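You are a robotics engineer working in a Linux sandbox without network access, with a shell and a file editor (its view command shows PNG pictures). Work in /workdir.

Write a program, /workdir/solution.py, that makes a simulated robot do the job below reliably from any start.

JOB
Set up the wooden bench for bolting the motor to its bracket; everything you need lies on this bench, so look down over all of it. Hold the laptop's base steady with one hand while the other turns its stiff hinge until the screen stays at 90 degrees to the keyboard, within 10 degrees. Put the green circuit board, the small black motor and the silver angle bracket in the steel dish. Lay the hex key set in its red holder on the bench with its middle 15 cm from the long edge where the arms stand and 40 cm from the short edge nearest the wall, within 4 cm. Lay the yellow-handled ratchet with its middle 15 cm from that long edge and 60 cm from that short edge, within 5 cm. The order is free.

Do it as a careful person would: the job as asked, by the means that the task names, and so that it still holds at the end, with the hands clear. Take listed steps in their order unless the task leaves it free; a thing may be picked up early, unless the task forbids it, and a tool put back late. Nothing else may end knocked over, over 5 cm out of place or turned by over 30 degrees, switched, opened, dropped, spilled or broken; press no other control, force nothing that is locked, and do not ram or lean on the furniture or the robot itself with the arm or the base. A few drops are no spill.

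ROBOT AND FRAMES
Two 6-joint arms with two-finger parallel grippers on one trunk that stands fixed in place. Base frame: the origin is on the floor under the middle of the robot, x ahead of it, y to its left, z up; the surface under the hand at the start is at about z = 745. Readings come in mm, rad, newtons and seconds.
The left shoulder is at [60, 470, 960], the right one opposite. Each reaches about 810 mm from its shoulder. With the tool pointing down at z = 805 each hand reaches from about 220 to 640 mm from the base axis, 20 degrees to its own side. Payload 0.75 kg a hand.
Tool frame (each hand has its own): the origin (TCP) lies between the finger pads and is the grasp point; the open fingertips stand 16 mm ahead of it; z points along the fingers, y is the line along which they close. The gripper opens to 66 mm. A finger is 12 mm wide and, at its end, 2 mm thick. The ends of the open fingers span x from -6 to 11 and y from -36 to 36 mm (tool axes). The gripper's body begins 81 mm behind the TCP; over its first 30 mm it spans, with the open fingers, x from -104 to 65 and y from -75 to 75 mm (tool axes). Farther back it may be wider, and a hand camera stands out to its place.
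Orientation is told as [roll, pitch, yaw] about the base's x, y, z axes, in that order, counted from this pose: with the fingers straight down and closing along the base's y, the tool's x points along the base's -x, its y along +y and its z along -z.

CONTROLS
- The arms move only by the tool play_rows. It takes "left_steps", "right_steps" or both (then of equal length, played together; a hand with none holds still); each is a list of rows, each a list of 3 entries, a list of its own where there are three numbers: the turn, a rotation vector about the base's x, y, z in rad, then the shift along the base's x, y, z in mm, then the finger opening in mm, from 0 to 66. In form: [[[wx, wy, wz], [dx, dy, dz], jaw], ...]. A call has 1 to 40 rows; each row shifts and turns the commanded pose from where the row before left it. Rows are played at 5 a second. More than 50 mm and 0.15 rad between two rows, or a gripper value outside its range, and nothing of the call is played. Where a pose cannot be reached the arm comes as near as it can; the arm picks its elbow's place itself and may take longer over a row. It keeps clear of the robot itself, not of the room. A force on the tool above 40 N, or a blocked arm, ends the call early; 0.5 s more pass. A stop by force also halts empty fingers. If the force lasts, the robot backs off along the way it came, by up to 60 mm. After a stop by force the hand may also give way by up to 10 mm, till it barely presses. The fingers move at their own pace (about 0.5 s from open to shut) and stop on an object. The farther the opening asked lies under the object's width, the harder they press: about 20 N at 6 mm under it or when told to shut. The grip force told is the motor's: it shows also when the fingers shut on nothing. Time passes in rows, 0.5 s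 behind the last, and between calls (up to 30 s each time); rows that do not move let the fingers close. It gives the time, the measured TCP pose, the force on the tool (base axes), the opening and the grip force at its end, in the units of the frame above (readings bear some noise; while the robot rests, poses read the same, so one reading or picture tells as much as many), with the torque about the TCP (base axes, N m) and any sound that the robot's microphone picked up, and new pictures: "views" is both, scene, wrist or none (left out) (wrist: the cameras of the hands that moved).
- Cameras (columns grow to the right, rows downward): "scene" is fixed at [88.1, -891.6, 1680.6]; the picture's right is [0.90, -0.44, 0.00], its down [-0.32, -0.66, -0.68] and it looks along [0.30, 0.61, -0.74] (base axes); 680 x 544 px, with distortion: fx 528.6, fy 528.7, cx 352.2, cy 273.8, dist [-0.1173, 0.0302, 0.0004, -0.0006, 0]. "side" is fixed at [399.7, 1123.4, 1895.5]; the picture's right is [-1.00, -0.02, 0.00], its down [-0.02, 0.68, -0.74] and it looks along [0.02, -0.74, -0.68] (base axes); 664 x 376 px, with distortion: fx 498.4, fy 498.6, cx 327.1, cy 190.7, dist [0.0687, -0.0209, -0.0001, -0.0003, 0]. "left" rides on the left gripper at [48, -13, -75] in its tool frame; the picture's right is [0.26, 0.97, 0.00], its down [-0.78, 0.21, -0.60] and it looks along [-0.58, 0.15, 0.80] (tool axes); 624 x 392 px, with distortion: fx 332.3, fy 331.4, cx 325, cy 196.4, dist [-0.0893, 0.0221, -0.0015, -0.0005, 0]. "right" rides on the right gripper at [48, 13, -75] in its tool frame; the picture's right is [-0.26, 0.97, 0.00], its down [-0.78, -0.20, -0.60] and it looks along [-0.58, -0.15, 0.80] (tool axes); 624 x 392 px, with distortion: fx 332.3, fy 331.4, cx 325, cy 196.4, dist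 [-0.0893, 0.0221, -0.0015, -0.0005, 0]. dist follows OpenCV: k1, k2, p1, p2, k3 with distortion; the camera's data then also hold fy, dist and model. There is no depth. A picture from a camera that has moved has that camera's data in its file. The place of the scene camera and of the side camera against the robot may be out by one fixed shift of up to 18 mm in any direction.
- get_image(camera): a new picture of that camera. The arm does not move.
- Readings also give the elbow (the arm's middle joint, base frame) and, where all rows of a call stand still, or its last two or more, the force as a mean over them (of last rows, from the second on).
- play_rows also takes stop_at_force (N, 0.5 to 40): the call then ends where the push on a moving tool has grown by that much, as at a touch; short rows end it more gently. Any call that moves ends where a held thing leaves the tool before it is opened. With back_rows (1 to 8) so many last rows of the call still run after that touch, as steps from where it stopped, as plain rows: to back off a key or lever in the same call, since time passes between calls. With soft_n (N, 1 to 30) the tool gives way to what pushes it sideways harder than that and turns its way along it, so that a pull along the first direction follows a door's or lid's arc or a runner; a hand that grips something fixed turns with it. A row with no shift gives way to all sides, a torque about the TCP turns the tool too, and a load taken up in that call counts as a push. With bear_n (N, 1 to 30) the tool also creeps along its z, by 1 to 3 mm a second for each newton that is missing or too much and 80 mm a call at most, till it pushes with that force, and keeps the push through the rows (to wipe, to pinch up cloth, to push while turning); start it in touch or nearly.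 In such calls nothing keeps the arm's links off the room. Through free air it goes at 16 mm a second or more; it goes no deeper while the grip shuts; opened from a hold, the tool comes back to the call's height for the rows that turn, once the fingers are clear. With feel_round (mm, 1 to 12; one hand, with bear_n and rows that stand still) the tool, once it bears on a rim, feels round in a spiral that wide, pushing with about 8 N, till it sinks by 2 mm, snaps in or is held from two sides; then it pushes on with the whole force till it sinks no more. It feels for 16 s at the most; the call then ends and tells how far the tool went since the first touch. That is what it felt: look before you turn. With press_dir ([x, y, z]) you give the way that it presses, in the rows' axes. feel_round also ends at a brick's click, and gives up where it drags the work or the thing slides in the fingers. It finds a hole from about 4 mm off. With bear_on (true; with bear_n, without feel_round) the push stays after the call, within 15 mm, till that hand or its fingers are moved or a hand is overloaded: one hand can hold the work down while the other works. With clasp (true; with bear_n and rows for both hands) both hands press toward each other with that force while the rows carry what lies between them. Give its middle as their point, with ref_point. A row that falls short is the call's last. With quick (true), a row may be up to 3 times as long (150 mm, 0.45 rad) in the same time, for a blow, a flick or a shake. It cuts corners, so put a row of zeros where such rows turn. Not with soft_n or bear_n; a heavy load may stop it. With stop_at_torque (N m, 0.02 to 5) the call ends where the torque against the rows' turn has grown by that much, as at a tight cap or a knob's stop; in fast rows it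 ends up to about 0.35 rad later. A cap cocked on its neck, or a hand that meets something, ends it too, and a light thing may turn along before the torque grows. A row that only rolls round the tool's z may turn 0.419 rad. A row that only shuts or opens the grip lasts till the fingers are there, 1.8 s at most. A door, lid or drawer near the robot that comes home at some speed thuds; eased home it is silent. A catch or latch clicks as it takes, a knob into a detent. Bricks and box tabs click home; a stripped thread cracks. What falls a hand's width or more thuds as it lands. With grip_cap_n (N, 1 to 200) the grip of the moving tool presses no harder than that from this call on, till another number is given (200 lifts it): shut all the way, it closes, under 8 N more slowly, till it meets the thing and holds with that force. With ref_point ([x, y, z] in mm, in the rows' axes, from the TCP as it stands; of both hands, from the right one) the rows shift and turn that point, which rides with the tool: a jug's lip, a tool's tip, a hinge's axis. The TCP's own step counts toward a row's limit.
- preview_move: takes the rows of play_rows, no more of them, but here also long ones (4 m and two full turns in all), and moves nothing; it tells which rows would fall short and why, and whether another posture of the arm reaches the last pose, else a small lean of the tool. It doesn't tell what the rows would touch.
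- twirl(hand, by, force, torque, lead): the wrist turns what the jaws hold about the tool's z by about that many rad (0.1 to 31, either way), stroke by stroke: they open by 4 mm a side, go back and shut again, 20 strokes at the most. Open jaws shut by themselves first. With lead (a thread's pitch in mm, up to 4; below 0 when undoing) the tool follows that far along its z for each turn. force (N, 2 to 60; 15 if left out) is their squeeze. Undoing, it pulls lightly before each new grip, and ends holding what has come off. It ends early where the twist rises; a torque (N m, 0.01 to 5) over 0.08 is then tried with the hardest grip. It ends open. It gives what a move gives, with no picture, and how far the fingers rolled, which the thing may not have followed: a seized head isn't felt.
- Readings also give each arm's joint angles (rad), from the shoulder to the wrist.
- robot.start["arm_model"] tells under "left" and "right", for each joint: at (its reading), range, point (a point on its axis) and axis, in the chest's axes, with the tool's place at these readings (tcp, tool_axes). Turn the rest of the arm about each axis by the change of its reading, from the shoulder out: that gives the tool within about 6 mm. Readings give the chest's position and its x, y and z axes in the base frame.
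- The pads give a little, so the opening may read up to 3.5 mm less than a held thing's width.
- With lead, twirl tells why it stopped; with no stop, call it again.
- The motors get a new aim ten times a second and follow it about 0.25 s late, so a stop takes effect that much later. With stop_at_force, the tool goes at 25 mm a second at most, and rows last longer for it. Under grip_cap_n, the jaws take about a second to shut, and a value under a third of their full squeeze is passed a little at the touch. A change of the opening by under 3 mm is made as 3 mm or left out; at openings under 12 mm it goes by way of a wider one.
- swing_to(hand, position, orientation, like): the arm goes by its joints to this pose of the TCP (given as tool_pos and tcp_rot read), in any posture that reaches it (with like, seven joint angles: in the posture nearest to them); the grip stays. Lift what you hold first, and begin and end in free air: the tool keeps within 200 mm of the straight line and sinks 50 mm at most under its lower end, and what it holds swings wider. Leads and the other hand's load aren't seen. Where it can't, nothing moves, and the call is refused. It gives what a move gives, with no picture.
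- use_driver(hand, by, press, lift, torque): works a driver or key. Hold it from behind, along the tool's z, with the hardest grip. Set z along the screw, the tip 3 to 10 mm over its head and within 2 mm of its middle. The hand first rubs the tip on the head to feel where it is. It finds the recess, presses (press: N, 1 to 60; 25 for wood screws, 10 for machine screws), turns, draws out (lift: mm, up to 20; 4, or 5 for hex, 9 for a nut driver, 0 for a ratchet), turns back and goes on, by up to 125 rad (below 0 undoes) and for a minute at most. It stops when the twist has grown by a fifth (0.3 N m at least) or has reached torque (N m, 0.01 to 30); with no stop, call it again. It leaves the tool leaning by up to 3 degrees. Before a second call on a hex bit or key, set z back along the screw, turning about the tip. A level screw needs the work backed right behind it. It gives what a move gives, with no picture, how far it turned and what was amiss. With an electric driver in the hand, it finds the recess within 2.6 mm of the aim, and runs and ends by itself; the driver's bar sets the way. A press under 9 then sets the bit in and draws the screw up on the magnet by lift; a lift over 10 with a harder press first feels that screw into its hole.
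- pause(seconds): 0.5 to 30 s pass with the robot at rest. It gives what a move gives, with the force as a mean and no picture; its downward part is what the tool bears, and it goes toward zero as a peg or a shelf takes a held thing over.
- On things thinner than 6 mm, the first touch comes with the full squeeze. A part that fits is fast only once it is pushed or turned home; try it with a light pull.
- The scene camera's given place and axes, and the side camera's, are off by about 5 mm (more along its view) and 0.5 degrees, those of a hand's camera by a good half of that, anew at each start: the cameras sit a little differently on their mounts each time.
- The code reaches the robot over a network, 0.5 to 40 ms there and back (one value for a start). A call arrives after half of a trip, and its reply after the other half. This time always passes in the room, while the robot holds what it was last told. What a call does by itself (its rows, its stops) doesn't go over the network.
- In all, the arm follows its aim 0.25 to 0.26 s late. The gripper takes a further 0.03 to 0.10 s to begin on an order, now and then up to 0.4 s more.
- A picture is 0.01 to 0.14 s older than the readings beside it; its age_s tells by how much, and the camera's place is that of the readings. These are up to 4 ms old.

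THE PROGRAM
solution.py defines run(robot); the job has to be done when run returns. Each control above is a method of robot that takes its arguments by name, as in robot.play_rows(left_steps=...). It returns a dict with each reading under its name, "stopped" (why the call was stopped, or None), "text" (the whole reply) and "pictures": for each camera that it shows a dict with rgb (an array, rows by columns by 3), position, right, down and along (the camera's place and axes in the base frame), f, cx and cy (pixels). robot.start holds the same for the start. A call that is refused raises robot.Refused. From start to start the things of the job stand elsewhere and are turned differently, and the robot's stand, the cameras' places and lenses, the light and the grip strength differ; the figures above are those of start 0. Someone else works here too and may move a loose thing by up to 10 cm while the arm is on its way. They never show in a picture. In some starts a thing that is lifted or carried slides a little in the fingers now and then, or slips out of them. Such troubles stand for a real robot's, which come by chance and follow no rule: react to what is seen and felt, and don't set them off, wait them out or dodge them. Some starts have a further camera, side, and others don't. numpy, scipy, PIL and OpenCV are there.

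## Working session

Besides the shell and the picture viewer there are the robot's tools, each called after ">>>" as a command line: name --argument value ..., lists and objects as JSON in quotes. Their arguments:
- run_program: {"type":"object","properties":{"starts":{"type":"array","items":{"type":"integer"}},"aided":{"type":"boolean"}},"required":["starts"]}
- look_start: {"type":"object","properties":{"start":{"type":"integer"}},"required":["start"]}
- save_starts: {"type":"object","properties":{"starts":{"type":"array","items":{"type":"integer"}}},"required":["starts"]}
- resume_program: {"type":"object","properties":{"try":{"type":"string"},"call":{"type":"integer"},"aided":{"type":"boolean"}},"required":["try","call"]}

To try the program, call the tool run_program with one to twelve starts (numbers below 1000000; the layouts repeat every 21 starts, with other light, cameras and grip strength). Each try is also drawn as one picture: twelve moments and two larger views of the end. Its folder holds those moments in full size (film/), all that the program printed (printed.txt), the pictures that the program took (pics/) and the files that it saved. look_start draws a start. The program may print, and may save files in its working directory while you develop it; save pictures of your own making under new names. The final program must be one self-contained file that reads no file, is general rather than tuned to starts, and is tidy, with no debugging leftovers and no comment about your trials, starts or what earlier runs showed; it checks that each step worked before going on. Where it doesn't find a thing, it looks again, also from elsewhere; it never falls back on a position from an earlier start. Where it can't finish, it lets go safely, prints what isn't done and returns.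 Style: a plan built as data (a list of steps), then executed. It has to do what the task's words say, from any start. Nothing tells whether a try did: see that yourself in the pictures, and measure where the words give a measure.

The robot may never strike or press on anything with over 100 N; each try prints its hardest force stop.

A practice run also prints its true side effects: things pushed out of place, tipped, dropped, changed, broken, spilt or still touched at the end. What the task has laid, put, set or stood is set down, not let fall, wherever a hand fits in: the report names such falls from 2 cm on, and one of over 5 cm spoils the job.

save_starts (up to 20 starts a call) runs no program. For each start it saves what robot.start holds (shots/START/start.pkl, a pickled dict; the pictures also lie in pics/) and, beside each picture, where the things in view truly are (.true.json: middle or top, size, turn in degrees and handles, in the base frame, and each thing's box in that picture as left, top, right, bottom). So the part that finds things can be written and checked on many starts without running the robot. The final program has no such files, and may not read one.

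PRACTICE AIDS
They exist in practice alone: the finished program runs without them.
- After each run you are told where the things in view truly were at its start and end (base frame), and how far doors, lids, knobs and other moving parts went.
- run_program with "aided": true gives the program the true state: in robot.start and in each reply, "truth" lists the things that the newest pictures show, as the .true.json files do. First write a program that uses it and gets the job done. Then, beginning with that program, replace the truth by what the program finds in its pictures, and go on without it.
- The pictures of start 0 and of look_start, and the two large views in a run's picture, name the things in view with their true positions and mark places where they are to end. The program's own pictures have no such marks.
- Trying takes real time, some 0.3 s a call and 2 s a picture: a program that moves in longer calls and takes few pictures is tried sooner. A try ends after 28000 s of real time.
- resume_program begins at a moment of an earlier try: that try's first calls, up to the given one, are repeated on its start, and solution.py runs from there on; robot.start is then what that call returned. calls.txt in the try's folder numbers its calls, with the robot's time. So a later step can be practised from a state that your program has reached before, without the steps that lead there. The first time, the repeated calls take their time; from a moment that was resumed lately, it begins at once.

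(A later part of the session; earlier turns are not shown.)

View /workdir/runs/021_start38/film.png

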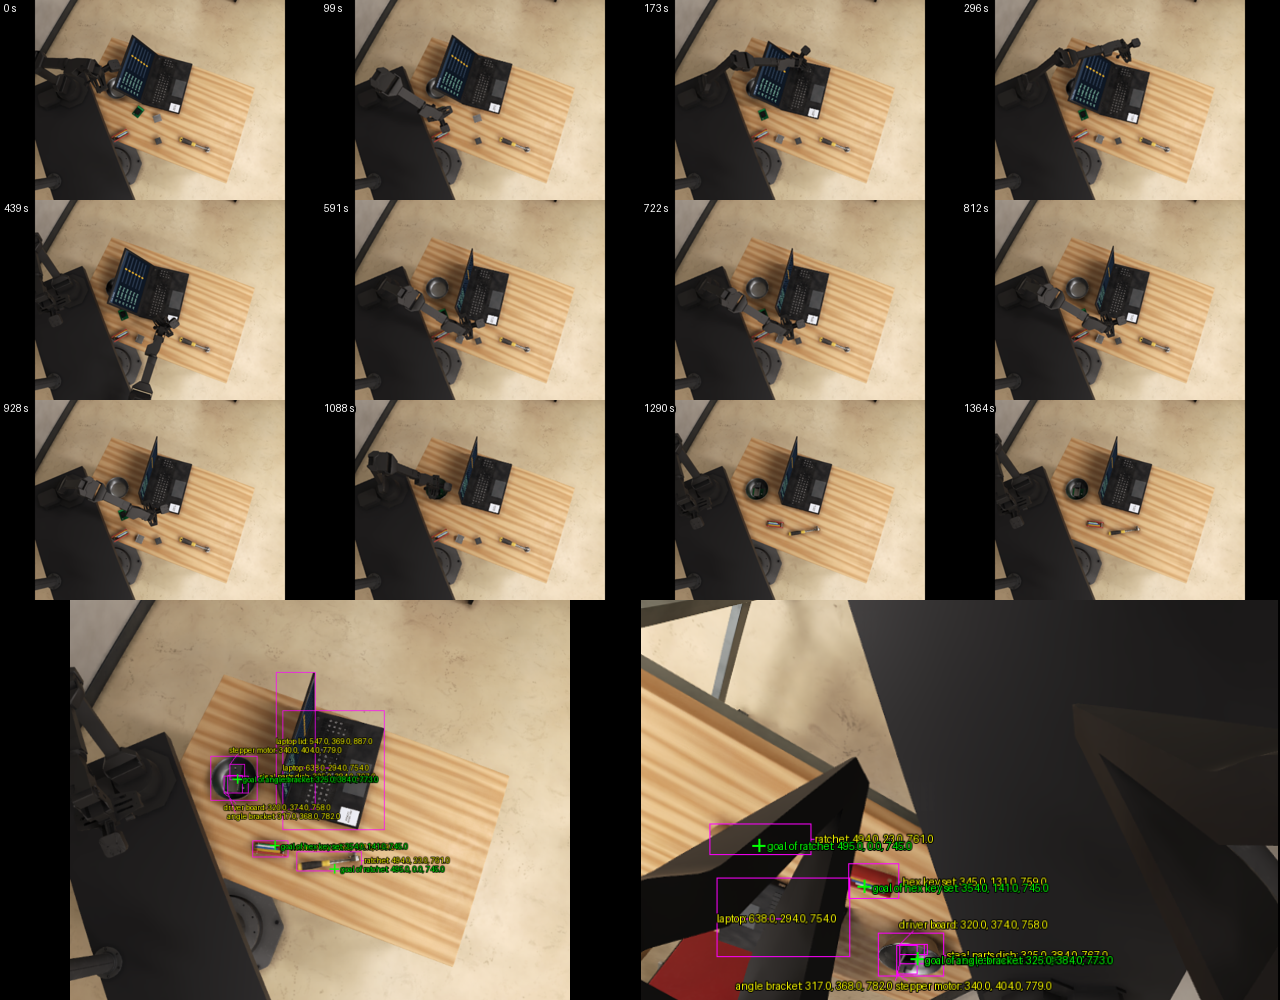

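```bash
cd /workdir; wc -l src/*.py; cat dev/env.sh; cat dev/build.sh; cat solution.py; cat src/a_base.py src/b_shapes.py
```

```text
  122 src/a_base.py
  153 src/b_shapes.py
  400 src/c_view.py
  304 src/d_arm.py
  130 src/e_lid.py
  120 src/f_moves.py
  259 src/g_world.py
  296 src/h_skills.py
   41 src/i_plan.py
 1825 total
export OMP_NUM_THREADS=1 OPENBLAS_NUM_THREADS=1 MALLOC_TRIM_THRESHOLD_=2000000000 MALLOC_MMAP_THRESHOLD_=2000000000
#!/bin/sh
cd /workdir; cat src/[a-z]_*.py > dev/main.py
import sys
sys.path.insert(0, '/workdir/dev')
import diag
def run(robot):
    diag.run(robot, 2)
"""Sets up the bench: laptop screen upright, parts in the dish, tools at their places.

Lengths are in mm and angles in rad, in the robot's base frame. Things are found by
fitting simple shapes to the pictures; every move is checked against those shapes.
"""
from collections import namedtuple
from contextlib import suppress
from functools import cache, cached_property, partial
from itertools import permutations, product
from operator import itemgetter

import cv2
import numpy as np
from scipy.linalg import block_diag
from scipy.sparse.csgraph import dijkstra
from scipy.spatial import ConvexHull
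from scipy.spatial.transform import Rotation

BENCH_Z = 745.0
UP = np.array([0.0, 0.0, 1.0])
TOOL_DOWN = np.diag([-1.0, 1.0, -1.0])
rad = np.radians


class Trouble(Exception):
    """A step did not work; it may be tried again."""


class Stuck(Trouble):
    """A step cannot be done as things lie; other steps may clear the way."""


class Stopped(Trouble):
    """A move was ended early."""


class Slipped(Trouble):
    """A held thing has left the fingers."""


# ------------------------------------------------------------------ geometry

def turn(vector):
    """Rotation matrices of rotation vectors, in any array shape."""
    vector = np.asarray(vector, float)
    return Rotation.from_rotvec(vector.reshape(-1, 3)).as_matrix().reshape(vector.shape + (3,))


def about(axis, angle):
    """Rotation matrices about the x (0), y (1) or z (2) axis."""
    angle = np.asarray(angle, float)
    i, j = (axis + 1) % 3, (axis + 2) % 3
    out = np.zeros(angle.shape + (3, 3))
    out[..., axis, axis] = 1
    out[..., i, i] = out[..., j, j] = np.cos(angle)
    out[..., j, i] = np.sin(angle)
    out[..., i, j] = -out[..., j, i]
    return out


def inverse(rot):
    return np.swapaxes(rot, -1, -2)


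def rotate(rot, vector):
    return (rot @ np.asarray(vector, float)[..., None])[..., 0]


def turn_between(rot_from, rot_to):
    return Rotation.from_matrix(rot_to @ inverse(rot_from)).as_rotvec()


def length(vector):
    return np.linalg.norm(vector, axis=-1)


def heading(vector):
    return np.arctan2(vector[..., 1], vector[..., 0])


def wrap(angle, period=2 * np.pi):
    return (angle + period / 2) % period - period / 2


def grid(*axes):
    """All combinations of the values, one combination to a row."""
    return np.array(list(product(*axes)), float).reshape(-1, len(axes))


def best_first(merit, count):
    order = np.argsort(-merit)[:count]
    return order[np.isfinite(merit[order])]


def leaning(lean, toward, spin):
    """Tool axes that point down, lean toward a heading and are spun about the fingers."""
    return about(2, toward) @ about(1, -np.asarray(lean)) @ about(2, spin) @ TOOL_DOWN


# An obstacle: a box whose faces are moved out, and whose edges are rounded, by `pad`.
Solid = namedtuple("Solid", "middle axes half pad")


def solid(low, high, origin=np.zeros(3), axes=np.eye(3), pad=0.0):
    low, high = np.array(low, float), np.array(high, float)
    return Solid(origin + axes @ (low + high) / 2, axes, (high - low) / 2, pad)


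def distance(points, solids, far=120.0):
    """Distance of each point from the nearest solid, below zero inside one and at most `far`."""
    flat = np.ascontiguousarray(points.reshape(-1, 3).T, np.float32)
    nearest = np.full(flat.shape[1], far, np.float32)
    for middle, axes, half, pad in solids:
        near = np.arange(flat.shape[1])
        for k, extent in sorted(enumerate(np.abs(axes) @ half + pad + far), reverse=True):
            near = near[np.abs(flat[k, near] - middle[k]) < extent]
        out = np.abs(axes.T @ (flat[:, near] - middle[:, None])) - half[:, None]
        gap = np.minimum(out.max(0), 0) + np.sqrt((out.clip(0) ** 2).sum(0)) - pad
        nearest[near] = np.minimum(nearest[near], gap)
    return nearest.reshape(points.shape[:-1])


# ------------------------------------------------------------------ the shapes of things

WOOD, DARK, DUSKY, METAL, MIRROR, GLOSSY, GREEN, RED, YELLOW, BLUE, WHITE, MIXED, BARE, FLOOR = range(14)
LAPTOP_HALF, DECK, LAPTOP_BALANCE = np.array([178.5, 125.0]), 19.0, -35.0
HINGE = np.array([0.0, -119.0, 23.0])
LID_LENGTH, LID_HALF_THICK = 240.0, 3.5
BENCH_HALF = np.array([325.0, 525.0])
HEAT_SINK_TOP, BRACKET_BALANCE = 17.6, np.array([0.0, 6.7, 0.0])
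DISH_FLOOR, DISH_RIM = (51.0, 4.0), (70.5, 42.5)        # radius and height
X, Y, LIFT, YAW, LID = range(5)                         # the entries of a thing's pose


class Part:
    """A convex piece of a thing and the colour that it shows."""

    def __init__(self, colour, corners, on_lid=False):
        self.colour, self.corners, self.on_lid = colour, corners, on_lid
        hull = ConvexHull(corners)
        self.planes = np.unique(hull.equations.round(4), axis=0)
        pairs = [(np.delete(hull.simplices[face], k), (face, other))
                 for face, others in enumerate(hull.neighbors) for k, other in enumerate(others)
                 if face < other and hull.equations[face, :3] @ hull.equations[other, :3] < 0.9999]
        self.edges = corners[np.array([ends for ends, _ in pairs])]
        self.edge_planes = hull.equations[np.array([faces for _, faces in pairs])]

    def edge_points(self, spacing, chosen=slice(None)):
        """Points spread along the edges, and each one's direction."""
        start, end = np.moveaxis(self.edges[chosen], 1, 0)
        counts = (length(end - start) / spacing).astype(int) + 1
        edge = np.repeat(np.arange(len(counts)), counts)
        share = (np.arange(len(edge)) - (np.cumsum(counts) - counts)[edge] + 0.5) / counts[edge]
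        along = (end - start)[edge]
        return start[edge] + share[:, None] * along, along / length(along)[:, None]

    def edges_seen(self, eye):
        """Which edges are outlines or sharp creases for an eye at this place."""
        facing = self.edge_planes[..., :3] @ eye + self.edge_planes[..., 3] > 0
        sharp = (self.edge_planes[:, 0, :3] * self.edge_planes[:, 1, :3]).sum(1) < 0.6
        return facing.any(1) & (sharp | ~facing.all(1))

    def met(self, points, eye, grown):
        """At what share of the way from the eye to each point the part is met, if at all."""
        normals = np.float32(self.planes[:, :3])
        outside = np.float32(normals @ eye + self.planes[:, 3] - grown)[:, None]
        closing = normals @ np.float32(eye - points).T + np.float32(1e-6)
        share = outside / closing
        enters = np.where(closing > 0, share, 0).max(0)
        return np.where(enters < np.where(closing < 0, share, 9).min(0), enters, np.inf)


def block(colour, xs, ys, zs, on_lid=False):
    return Part(colour, grid(xs, ys, zs), on_lid)


def rod(colour, middle, *sections, axis=2, sides=12):
    """A round piece along an axis, from its sections (radius, place along the axis)."""
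    rings = [about(2, np.arange(sides) * 2 * np.pi / sides) @ [radius, 0, place]
             for radius, place in sections]
    return Part(colour, np.roll(np.vstack(rings), axis + 1, 1) + middle)


# Where a thing is taken: the point between the pads, the heading of the closing line, the width
# there, and the height of the fingertips over the thing's foot.
Grip = namedtuple("Grip", "point closing width tips")
# A shape looks the same again after a turn by `period` degrees.
Shape = namedtuple("Shape", "name parts grips period", defaults=([], 360))

BENCH = Shape("bench", [block(WOOD, (-325, 325), (-525, 525), (-30, 0))])
PLATFORM = Shape("platform", [block(DARK, (-241.3, 176.5), (-603.3, 603.3), (28, 91))])
LAPTOP = Shape("laptop", [
    block(DARK, (-178.5, 178.5), (-125, 125), (0, DECK)),
    block(WHITE, (125, 176), (53, 116), (DECK, DECK + 0.5)),
    block(DUSKY, (-178.5, 178.5), (-4, LID_LENGTH), (-LID_HALF_THICK, LID_HALF_THICK), True),
    block(BLUE, (-168, 168), (25, 228), (-LID_HALF_THICK - 0.5, -LID_HALF_THICK), True)])
DISH = Shape("dish", [rod(METAL, 0, (50, 0), DISH_RIM, sides=36)], period=10)
BOARD = Shape("circuit board", [
    block(GREEN, (-35, 35), (-25, 25), (0, 1.6)),
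    block(DARK, (-18, 12), (-15, 15), (1.6, HEAT_SINK_TOP)),
    block(GREEN, (21, 31), (-22, 22), (1.6, 12)),
    rod(MIXED, (-27, 12, 0), (4, 1.6), (4, 13), sides=8)], [Grip((-2, 0, 12), 90, 30, 8)])
MOTOR = Shape("motor", [
    block(DARK, (-17.5, 17.5), (-17.5, 17.5), (0, 36.6)),
    block(GLOSSY, (-17.5, 17.5), (-17.5, 17.5), (36.6, 37)),
    rod(MIXED, 0, (2.5, 37), (2.5, 58), sides=6)],
    [Grip((0, 0, 24), 0, 35, 12), Grip((0, 0, 24), 90, 35, 12)], 90)
BRACKET = Shape("angle bracket", [
    block(METAL, (-25, 25), (-20, 17.5), (0, 3)),
    block(MIRROR, (-25, 25), (17.5, 20), (0, 30))], [Grip((0, 18.7, 23), 90, 2.5, 14)])
HEX_KEYS = Shape("hex key set", [
    block(RED, (-52, 52), (12, 18), (0, 27)),
    block(RED, (-52, 52), (-18, -12), (0, 27)),
    block(MIXED, (-44, 44), (-12, 12), (4, 24))], [Grip((0, 0, 16), 90, 36, 6)], 180)
RATCHET = Shape("ratchet", [
    rod(YELLOW, (0, 0, 13), (8, -99), (12.5, -92), (13, -80), axis=0),
    rod(GLOSSY, (0, 0, 13), (13, -80), (13.5, -50), (11, -19), axis=0),
    rod(YELLOW, (0, 0, 13), (11, -19), (11.5, -4), (9, 5), axis=0),
    rod(MIXED, (0, 0, 13), (7, 5), (7, 67), axis=0),
    rod(MIXED, (82, 0, 0), (16.5, 2), (16.5, 20))], [Grip((-8, 0, 13), 90, 26, 4)])


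def frame(pose):
    """Origin and axes of a thing that stands at this pose, or at each of these poses."""
    return pose[..., :3] + BENCH_Z * UP, about(2, pose[..., YAW])


def on_dish(pose):
    return pose[..., LIFT] > 1


def lid_frame(laptop, angle):
    """Origin and axes of the lid: x along the hinge, y up the lid, z out of its back."""
    origin, axes = frame(laptop)
    return origin + axes @ HINGE, axes @ about(0, angle)


class Thing:
    """A shape at a pose."""

    def __init__(self, shape, pose=(0, 0, 0, 0, 0)):
        self.shape, self.pose = shape, np.array(pose, float)

    def frame_of(self, part, pose=None):
        pose = self.pose if pose is None else pose
        return lid_frame(pose, pose[LID]) if part.on_lid else frame(pose)

    def points(self, spacing):
        """Points along all edges, in the thing's own axes."""
        return np.vstack([part.edge_points(spacing)[0] for part in self.shape.parts])

    def gap_to(self, solids):
        origin, axes = frame(self.pose)
        return distance(origin + self.points(15) @ axes.T, solids).min()

    def met(self, points, eye, grown=0.0):
        """Shares of the way from the eye to the points (columns) at which each part is met."""
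        frames = [self.frame_of(part) for part in self.shape.parts]
        return np.array([part.met((points - origin) @ axes, (eye - origin) @ axes, grown)
                         for part, (origin, axes) in zip(self.shape.parts, frames)])

    def solids(self):
        if self.shape is DISH:
            return self.dish_solids()
        pad = 5 if self.shape is PLATFORM else 0
        return [solid(part.corners.min(0), part.corners.max(0), *self.frame_of(part), pad)
                for part in self.shape.parts]

    def dish_solids(self):
        origin, _ = frame(self.pose)
        wall = np.subtract(DISH_RIM, DISH_FLOOR)
        return [solid((0, -15, -2), (length(wall), 15, 0), origin + about(2, angle) @ np.insert(DISH_FLOOR, 1, 0),
                      about(2, angle) @ about(1, -heading(wall))) for angle in np.arange(16) * np.pi / 8]
```

```bash
cd /workdir; cat src/h_skills.py
```

```text
# ------------------------------------------------------------------ turning the screen

def shifted(pose, other, mm, degrees):
    return length(pose[:2] - other[:2]) > mm or abs(wrap(pose[YAW] - other[YAW])) > rad(degrees)


def carried(point, pose, new_pose):
    """Where a point of a thing lies when the thing has this new pose."""
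    (origin, axes), (new_origin, new_axes) = frame(pose), frame(new_pose)
    return new_origin + new_axes @ axes.T @ (point - origin)


def screen_is_upright(work):
    return LAPTOP in work and abs(work[LAPTOP].pose[LID] - UPRIGHT) < rad(7)


def put_aside(work, shape, lane):
    """Moves a thing to a free place near by, out of this lane."""
    here = work[shape].pose[:2]
    places = bench_poses(here + grid(*[np.arange(-200, 201, 25)] * 2), 8)
    merit = room_for(shape, places, work[BENCH], work.solids(shape, BENCH) + lane, 70)
    merit -= 0.06 * length(places[:, :2] - here) + 0.03 * np.abs(places[:, 0] - 330)
    chosen = best_first(merit, 120)
    move_thing(work, shape, places[chosen], merit[chosen])


def slide_laptop(work, travel):
    """Slides the laptop so far along its hinge, or first makes room for it and for the hand."""
    laptop = work[LAPTOP].pose
    lane = [base_solid(slid(laptop, np.sign(travel) * far)) for far in (-55, abs(travel) + 55)]
    for thing in work.known():
        if thing.shape.grips and thing.gap_to(lane) < 5:
            return put_aside(work, thing.shape, lane)
    hand, pos, rot = plan_slide(work.hands, laptop, travel, work.solids(LAPTOP, BENCH))
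    way = np.sign(travel) * frame(laptop)[1][:, 0]
    work.park(work.other(hand))
    hand.jaw = SHUT
    hand.go(pos - 22 * way + 50 * UP, rot, work.obstacles(hand))
    work.calibrate(hand)
    pos = carried(pos, laptop, work[LAPTOP].pose)
    hand.approach(pos - 22 * way, rot, np.outer([28, 10, 0], UP))
    hand.settle(pos - 22 * way, rot, 5)
    if work.home is None:
        work.home = laptop
    try:
        for _ in range(3):
            hand.line(pos + abs(travel) * way, rot, 6, pressing=True)
            if (hand.pose[0] - pos) @ way > abs(travel) - 6:
                break
    finally:
        work[LAPTOP].pose = slid(laptop, np.sign(travel) * max((hand.pose[0] - pos) @ way, 0))
        hand.settle(hand.pose[0] - 22 * way, rot, 10)
        hand.settle(hand.pose[0] + 50 * UP, rot, 12)
        work.measure(LAPTOP)


def both_hands_reach(work, laptop):
    with suppress(Stuck):
        return bool(plan_lid(work.hands, laptop, work.solids(LAPTOP, BENCH)))
    return False


def bring_within_reach(work):
    for travel in (15, -15, 30, -30, 45, -45, 60, -60, 75, -75):
        if both_hands_reach(work, slid(work[LAPTOP].pose, travel)):
            return slide_laptop(work, travel + np.copysign(8, travel))
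    raise Stuck("no way to reach the laptop with both hands")


def laptop_is_home(work):
    return work.home is None or length(work[LAPTOP].pose[:2] - work.home[:2]) < 38


def slide_laptop_back(work):
    laptop = work[LAPTOP].pose
    travel = (frame(work.home)[0] - frame(laptop)[0]) @ frame(laptop)[1][:, 0]
    for share in (1, 0.8, 0.6, 0.45):
        with suppress(Stuck):
            return slide_laptop(work, share * travel)
    raise Stuck("no way to reach the side of the laptop")


def turn_screen(work):
    """One hand presses on the palm rest while the other pushes the lid near its top edge."""
    work.need(LAPTOP)
    laptop = work[LAPTOP].pose
    try:
        holder, pos, rot, pusher, spot, push_rot, face = plan_lid(work.hands, laptop, work.solids(LAPTOP, BENCH))
    except Stuck:
        return bring_within_reach(work)

    def contact(*angles):
        return lid_contact(pusher, work[LAPTOP].pose, np.array(angles), spot, push_rot, face)[0]

    work.park(pusher)
    holder.jaw = pusher.jaw = SHUT
    holder.go(pos + 50 * UP, rot, work.obstacles(holder))
    if shifted(work.measure(LAPTOP), laptop, 14, 4):
        raise Trouble("the laptop is not where it was")
    work.calibrate(holder)
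    pos = carried(pos, laptop, work[LAPTOP].pose)
    holder.approach(pos, rot, np.outer([28, 8], UP))
    holder.rest(10, bear_n=10, press_dir=[0, 0, -1], bear_on=True)
    if length(holder.pose[0] - pos) > 22:
        raise Trouble("the hand has not come to rest on the laptop's base")
    pusher.go(contact(laptop[LID] + face * 0.16)[0], push_rot, work.obstacles(pusher))
    work.calibrate(pusher)
    angle, miss = laptop[LID], np.zeros(3)
    for _ in range(3):
        path, _ = pusher.solve(contact(*np.linspace(angle, UPRIGHT, 8)) + miss, push_rot)
        pusher.trace(path, 8, pressing=True)
        angle = work.measure(LAPTOP)[LID]
        miss = pusher.pose[0] - contact(angle)[0]
        if face * (angle - UPRIGHT) < rad(4.5) or length(miss) > 45:
            break
    pusher.settle(contact(UPRIGHT + face * 0.25)[0], push_rot, 12)
    work.park(pusher)
    holder.settle(pos + 50 * UP, rot, 12)
    work.park(holder)
    work.measure(LAPTOP)


# ------------------------------------------------------------------ moving things

def take(work, shape, hand, grasp):
    """Looks closely, grips and lifts; returns the grasp as it came out."""
    def look():
        work.inspect(hand, shape)
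        if shifted(work[shape].pose, planned, 22, 14):
            raise Trouble(f"the {shape.name} lies otherwise than planned")
        return tool_at(work[shape].pose, grasp)

    planned = work[shape].pose
    work.park(work.other(hand))
    hand.jaw = OPEN
    pos, rot = tool_at(planned, grasp)
    hand.go(pos + rot @ LOOK, rot, work.obstacles(hand))
    pos, rot = look()
    hand.jaw = opening(grasp.width, True)
    hand.line(pos + rot @ HOVER * 1.15, rot)
    pos, rot = look()
    hand.approach(pos, rot, np.outer([0.55, 0.2, 0], rot @ HOVER))
    if length(hand.pose[0] - pos) > 12:
        raise Trouble(f"the {hand.side} hand does not get to the {shape.name}")
    hand.grip(SHUT)
    if not -5 < hand.width - grasp.width < 5 or hand.width < EMPTY:
        raise Trouble(f"the fingers have missed the {shape.name}: they are {hand.width:.0f} mm apart")
    thing = work[shape]
    (pos, rot), (origin, axes) = hand.pose, frame(thing.pose)
    points = origin + thing.points(20) @ axes.T
    hand.load, hand.held = np.c_[(points - pos) @ rot, np.full(len(points), 3)], hand.width
    work.lose(shape, pos)
    work.blanks.clear()
    hand.settle(pos + UP * raised(thing.pose), rot, 12)
    return grasp._replace(pos=(pos - origin) @ axes)


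def find_dish(work, hand, grasp, place):
    """Looks at the dish past the load, and follows it if it has been moved; returns the place."""
    for _ in range(3):
        before = work.dish_place
        work.inspect(hand, DISH)
        place = place + work.dish_place - before
        if length(work.dish_place - before) < 15:
            return place
        pos, rot = tool_at(place, grasp)
        hand.go(pos + UP * raised(place), rot, work.obstacles(hand))
    raise Trouble("the dish does not stay in one place")


def look_in_dish(work, shape, hand):
    view = work.inspect(hand, DISH)
    merit, found = recognise(view, work.in_dish(shape.name), 45, [])
    if merit < 0.7:
        raise Slipped(f"the {shape.name} is not to be seen in the dish")
    work.note(found)


def put(work, shape, hand, grasp, place):
    """Carries the held thing to its place, sets it down there and looks at it."""
    pos, rot = tool_at(place, grasp)
    hand.go(pos + UP * raised(place), rot, work.obstacles(hand))
    if on_dish(place):
        place = find_dish(work, hand, grasp, place)
        pos, rot = tool_at(place, grasp)
    hand.approach(pos, rot, np.outer([0.6, 0.25], UP * raised(place)))
    hand.lower(pos, rot)
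    if not on_dish(place) and hand.pose[0][2] > pos[2] + 13:
        raise Trouble(f"something lies where the {shape.name} is to go")
    hand.load = NO_LOAD
    hand.grip(opening(grasp.width, False))
    work.note(Thing(shape, place))
    hand.settle(hand.pose[0] + rot @ HOVER, rot, 15)
    hand.line(pos + rot @ LOOK, rot)
    hand.grip(OPEN)
    if on_dish(place):
        look_in_dish(work, shape, hand)
    else:
        work.inspect(hand, shape)


def trace_slip(work, shape, hand, grasp, place):
    """A thing that has slipped near the dish, and is nowhere on the bench, has fallen into the dish."""
    spot = hand.pose[0]
    work.lose(shape, spot)
    if on_dish(place) and DISH in work and length(spot[:2] - work.dish_place[:2]) < 130:
        back_off(work)
        work.survey(2)
        if shape not in work:
            work.note(Thing(shape, place))
            pos, rot = tool_at(place, grasp)
            work.park(work.other(hand))
            hand.go(pos + rot @ LOOK, rot, work.obstacles(hand))
            look_in_dish(work, shape, hand)


def move_thing(work, shape, places, merit):
    """Takes a thing to the best of these places, or one leg of the way; else puts it back."""
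    thing = work[shape]
    try:
        hand, grasp, place = plan_move(work.hands, thing, places, merit, work[BENCH], work.solids(shape, BENCH))
    except Trouble:
        work.lose(shape, thing.pose)
        raise
    hand.failures.append(tool_at(thing.pose, grasp))
    grasp = take(work, shape, hand, grasp)
    hand.failures.pop()
    try:
        put(work, shape, hand, grasp, place)
    except Slipped:
        trace_slip(work, shape, hand, grasp, place)
        raise
    except Trouble:
        if len(hand.load):
            put(work, shape, hand, grasp, thing.pose)
        raise


def is_in_dish(work, shape):
    return shape.name in work.contents


def put_in_dish(work, shape):
    work.need(shape, DISH)
    middle = work[DISH].pose[:2]
    yaws = np.arange(24) * np.pi / 12
    boards = np.c_[about(2, yaws) @ [0, -16, DISH_FLOOR[1]] + np.r_[middle, 0], yaws, 0 * yaws]
    boards = np.vstack([boards, boards + np.pi * np.eye(5)[YAW]])
    if shape is BOARD:
        solids = work.solids(BENCH, BOARD, BRACKET, MOTOR)
        merit = [max(-60, *(rate(hand, MOTOR, packed(MOTOR, middle, board)[:2], solids, False).max()
                            for hand in work.hands)) for board in boards[:24]]
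        move_thing(work, shape, boards, np.tile(merit, 2))
    elif is_in_dish(work, BOARD):
        places = packed(shape, middle, work.in_dish(BOARD.name).pose)
        move_thing(work, shape, places, np.zeros(len(places)))
    else:
        raise Stuck("the circuit board has to go in first")


def bench_spot(work, from_long_edge, from_short_edge):
    """A place measured from the edge where the arms stand and from the wall's end of the bench."""
    middle, axes = frame(work[BENCH].pose)
    return (middle + axes @ [from_long_edge - BENCH_HALF[0], BENCH_HALF[1] - from_short_edge, 0])[:2]


def is_laid(work, shape, spot, within):
    return shape in work and length(work[shape].pose[:2] - bench_spot(work, *spot)) < 0.6 * within


def lay(work, shape, spot, within):
    work.need(shape)
    goal = bench_spot(work, *spot)
    places = bench_poses(goal + grid(*[np.array([0, -0.25, 0.25]) * within] * 2), 24)
    room = room_for(shape, places, work[BENCH], work.solids(shape, BENCH), 30)
    move_thing(work, shape, places, room - 0.7 * length(places[:, :2] - goal))


def back_off(work):
    """After trouble: sets down what is held, lets go, and draws back from whatever is near."""
    for hand in work.hands:
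        if len(hand.load) or hand.clearance(hand.joints, hand.width, work.solids()) < 20:
            with suppress(Trouble):
                hand.let_go()
                pos, rot = hand.pose
                hand.settle(pos + rot @ HOVER, rot, 12)


def review(work):
    """Takes the hands away and measures once more what has been set up."""
    work.park()
    for shape in (LAPTOP, HEX_KEYS, RATCHET):
        if shape in work:
            work.measure(shape)
```

```bash
cd /workdir; cat src/i_plan.py src/e_lid.py
```

```text
# ------------------------------------------------------------------ the job

Step = namedtuple("Step", "text action check details")

PLAN = [
    Step("turn the laptop's screen to 90 degrees", turn_screen, screen_is_upright, {}),
    Step("leave the laptop where it stood", slide_laptop_back, laptop_is_home, {}),
    Step("put the circuit board in the dish", put_in_dish, is_in_dish, dict(shape=BOARD)),
    Step("put the motor in the dish", put_in_dish, is_in_dish, dict(shape=MOTOR)),
    Step("put the angle bracket in the dish", put_in_dish, is_in_dish, dict(shape=BRACKET)),
    Step("lay the hex key set at its place", lay, is_laid, dict(shape=HEX_KEYS, spot=(150, 400), within=40)),
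    Step("lay the ratchet at its place", lay, is_laid, dict(shape=RATCHET, spot=(150, 600), within=50)),
]
PASSES, TRIES = 3, 12


def carry_out(work, step):
    tries = TRIES
    while tries > 0 and not step.check(work, **step.details):
        tries -= 1
        try:
            step.action(work, **step.details)
        except Trouble as trouble:
            print(f"{step.text}: {trouble}")
            back_off(work)
            if isinstance(trouble, Stuck):
                tries -= 5


def run(robot):
    work = Workplace(robot)
    for _ in range(PASSES):
        for step in PLAN:
            carry_out(work, step)
        with suppress(Trouble):
            review(work)
        undone = {step.text for step in PLAN if not step.check(work, **step.details)}
        if not undone:
            return
    for text in sorted(undone):
        print(f"NOT DONE: {text}")
# ------------------------------------------------------------------ planning the laptop

UPRIGHT = np.pi / 2
BENCH_TOP = solid((-500, -1500, 0), (1500, 1500, BENCH_Z))
# Bare places on the base, clear of the keys, the touchpad and the power button, and how clear.
BARE_DECK = np.array([(u, v, min(178 - abs(u), v - 23, 125 - v)) for u, v in grid((-164, -145, -105, 112, 145, 164), (36, 55, 85, 110))]
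                     + [(164, -95, 5), (150, -95, 5)])


def lid_solid(laptop, angle):
    return solid((-LAPTOP_HALF[0], -4, -LID_HALF_THICK), (LAPTOP_HALF[0], LID_LENGTH, LID_HALF_THICK),
                 *lid_frame(laptop, angle))


def base_solid(laptop):
    return solid((*-LAPTOP_HALF, 0), (*LAPTOP_HALF, DECK), *frame(laptop))


def lid_contact(arm, laptop, angles, spot, rot, face):
    """TCP places at which the shut fingers just touch the lid's back (face 1) or front (-1)."""
    hinge, axes = lid_frame(laptop, angles)
    pos = hinge + rotate(axes, spot) - FINGERTIP * rot[..., 2]
    fingers = arm.tool_balls(SHUT)[:FINGER_BALLS]
    local = ((pos - hinge)[..., None, :] + fingers[:, :3] @ inverse(rot)) @ axes
    beside = np.hypot((np.abs(local[..., 0]) - LAPTOP_HALF[0]).clip(0),
                      (local[..., 1] - LID_LENGTH).clip(0))
    depth = np.sqrt((fingers[:, 3] ** 2 - beside ** 2).clip(0)) + LID_HALF_THICK - face * local[..., 2]
    back_off = np.where(beside < fingers[:, 3], depth, 0).max(-1)
    return pos + face * back_off[..., None] * axes[..., 2], back_off


def hold_options(arm, laptop, sweep, solids):
    """Ways (merit, pos, rot, joints) to press on the palm rest, clear of the turning lid."""
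    spot, lean, toward, spin = grid(range(len(BARE_DECK)), rad([0, 20, 35, 44, 50, 55, 59, 62]),
                                    rad([0, 12, -12, 25, -25, 40, -40, 60, -60]), rad([0, 40, -40, 90, -90])).T
    origin, axes = frame(laptop)
    place, inset = BARE_DECK[spot.astype(int), :2], BARE_DECK[spot.astype(int), 2]
    tip = origin + np.c_[place, np.full(len(place), DECK + 2)] @ axes.T
    rot = leaning(lean, heading(tip - arm.shoulder) + toward, spin)
    pos = tip - FINGERTIP * rot[..., 2]
    joints, slack = arm.solve(pos[:, None] + np.outer([-8, 0, 50], UP), rot[:, None])
    merit = 0.5 * slack.min(1).clip(max=25) + 0.8 * inset.clip(max=30) - 12 * lean - 2 * np.abs(spin)
    ok = slack.min(1) > 2
    gap = arm.clearance(joints[ok, 1:], SHUT, solids + [lid_solid(laptop, a) for a in sweep]).min(1)
    palm = arm.gaps(joints[ok, 1], SHUT, [base_solid(laptop), BENCH_TOP])[:, FINGER_BALLS:].min(1)
    gap = np.minimum(gap, palm + 12)
    merit[~ok] = -np.inf
    merit[ok] += np.where(gap > 0, gap.clip(max=35), -np.inf)
    return [(merit[i], pos[i], rot[i], joints[i, 1]) for i in best_first(merit, 60)]


def push_options(arm, laptop, sweep, face, solids):
    """Ways (merit, spot, rot, joints) to push the lid through the sweep near its top edge."""
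    along, lean, toward, spin = grid(np.linspace(-155, 155, 7), rad([0, 20, 35, 50, 65, 80]),
                                     rad(np.arange(-90, 91, 22.5)), rad([0, 90, -90, 165])).T
    spot = np.c_[along, np.full(len(along), LID_LENGTH - 30), np.zeros(len(along))]
    hinge, axes = lid_frame(laptop, np.mean(sweep))
    rot = leaning(lean, heading(hinge + spot @ axes.T - arm.shoulder) + toward, spin)
    angles = np.r_[sweep[0] + face * 0.16, sweep]
    pos, back_off = lid_contact(arm, laptop, angles, spot[:, None], rot[:, None], face)
    joints, slack = arm.solve(pos, rot[:, None])
    merit = 0.5 * slack.min(1).clip(max=25) - 0.7 * back_off[:, 1:].max(1) - 2 * np.abs(spin)
    merit -= 0.25 * (np.abs(along) - 110).clip(0)
    ok = (slack.min(1) > 2) & (back_off[:, 1:].max(1) < 28)
    gap = arm.clearance(joints[ok], SHUT, solids + [base_solid(laptop), BENCH_TOP]).min(1)
    for k, angle in enumerate(np.r_[sweep[0], sweep]):
        gaps = arm.gaps(joints[ok, k], SHUT, [lid_solid(laptop, angle)])
        gap = np.minimum(gap, gaps[:, FINGER_BALLS if k else 0:].min(1) + 8)
    merit[~ok] = -np.inf
    merit[ok] += np.where(gap > 8, gap.clip(max=35), -np.inf)
    return [(merit[i], spot[i], rot[i], joints[i]) for i in best_first(merit, 120)]


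def plan_lid(arms, laptop, solids):
    """Chooses which hand holds the base and where, and where the other pushes the lid."""
    face = 1 if laptop[LID] > UPRIGHT else -1
    sweep = np.linspace(laptop[LID], UPRIGHT - face * rad(3), 5)
    best, best_merit = None, -np.inf
    for holder, pusher in (arms, arms[::-1]):
        pushes = push_options(pusher, laptop, sweep, face, solids)
        if not pushes:
            continue
        push_merit = np.array([push[0] for push in pushes])
        middles, radii = pusher.balls(np.array([push[3] for push in pushes]), SHUT)
        for merit, pos, rot, joints in hold_options(holder, laptop, sweep, solids):
            if merit + push_merit[0] + 30 <= best_merit:
                break
            gap = (distance(middles, holder.as_solids(joints, SHUT)) - radii).min((1, 2))
            total = merit + push_merit + np.where(gap > 5, gap.clip(max=30), -np.inf)
            if total.max() > best_merit:
                _, spot, push_rot, _ = pushes[total.argmax()]
                best, best_merit = (holder, pos, rot, pusher, spot, push_rot, face), total.max()
    if best is None:
        raise Stuck("no way to reach the laptop with both hands")
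    return best


def slid(laptop, travel):
    """The laptop's pose when it is slid so far along its hinge."""
    return laptop + np.r_[travel * frame(laptop)[1][:, 0], 0, 0]


def plan_slide(arms, laptop, travel, solids):
    """Hand and tool pose for sliding the laptop by a push on the side of its base."""
    origin, axes = frame(laptop)
    way = np.sign(travel) * axes[:, 0]
    rim = origin + LAPTOP.parts[0].edge_points(15)[0] @ axes.T
    if distance(np.linspace(rim, rim + abs(travel) * way, 5)[1:], solids).min() < 12:
        raise Stuck("something lies in the laptop's way")
    lean, toward, spin, aside = grid(rad([0, 20, 35, 44, 50, 55]), rad(range(-80, 81, 20)),
                                     rad(range(-90, 91, 45)), (0, 20)).T
    tip = origin - (LAPTOP_HALF[0] + 6) * way + np.outer(LAPTOP_BALANCE + aside, axes[:, 1]) + 7 * UP
    stations = np.array([50 * UP - 22 * way, -22 * way, 0 * way, (abs(travel) + 8) * way])
    options = []
    for arm in arms:
        rot = leaning(lean, heading(tip - arm.shoulder) + toward, spin)
        pos = tip - FINGERTIP * rot[..., 2]
        joints, slack = arm.solve(pos[:, None] + stations, rot[:, None])
        own = arm.gaps(joints[:, :3], SHUT, Thing(LAPTOP, laptop).solids())
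        gap = np.min([own[:, :2].min((1, 2)) + 10, own[:, 2, FINGER_BALLS:].min(1),
                      arm.gaps(joints[:, 1], SHUT, [BENCH_TOP])[:, FINGER_BALLS:].min(1) + 10,
                      arm.clearance(joints, SHUT, solids).min(1)], 0)
        merit = np.minimum(gap, 2 * slack.min(1)).clip(max=25)
        merit = np.where(merit > 5, merit - 8 * lean - 2 * np.abs(spin) - 0.2 * aside, -np.inf)
        options += [(merit[i], arm, pos[i], rot[i]) for i in best_first(merit, 1)]
    if not options:
        raise Stuck("no way to reach the side of the laptop")
    return max(options, key=itemgetter(0))[1:]
```

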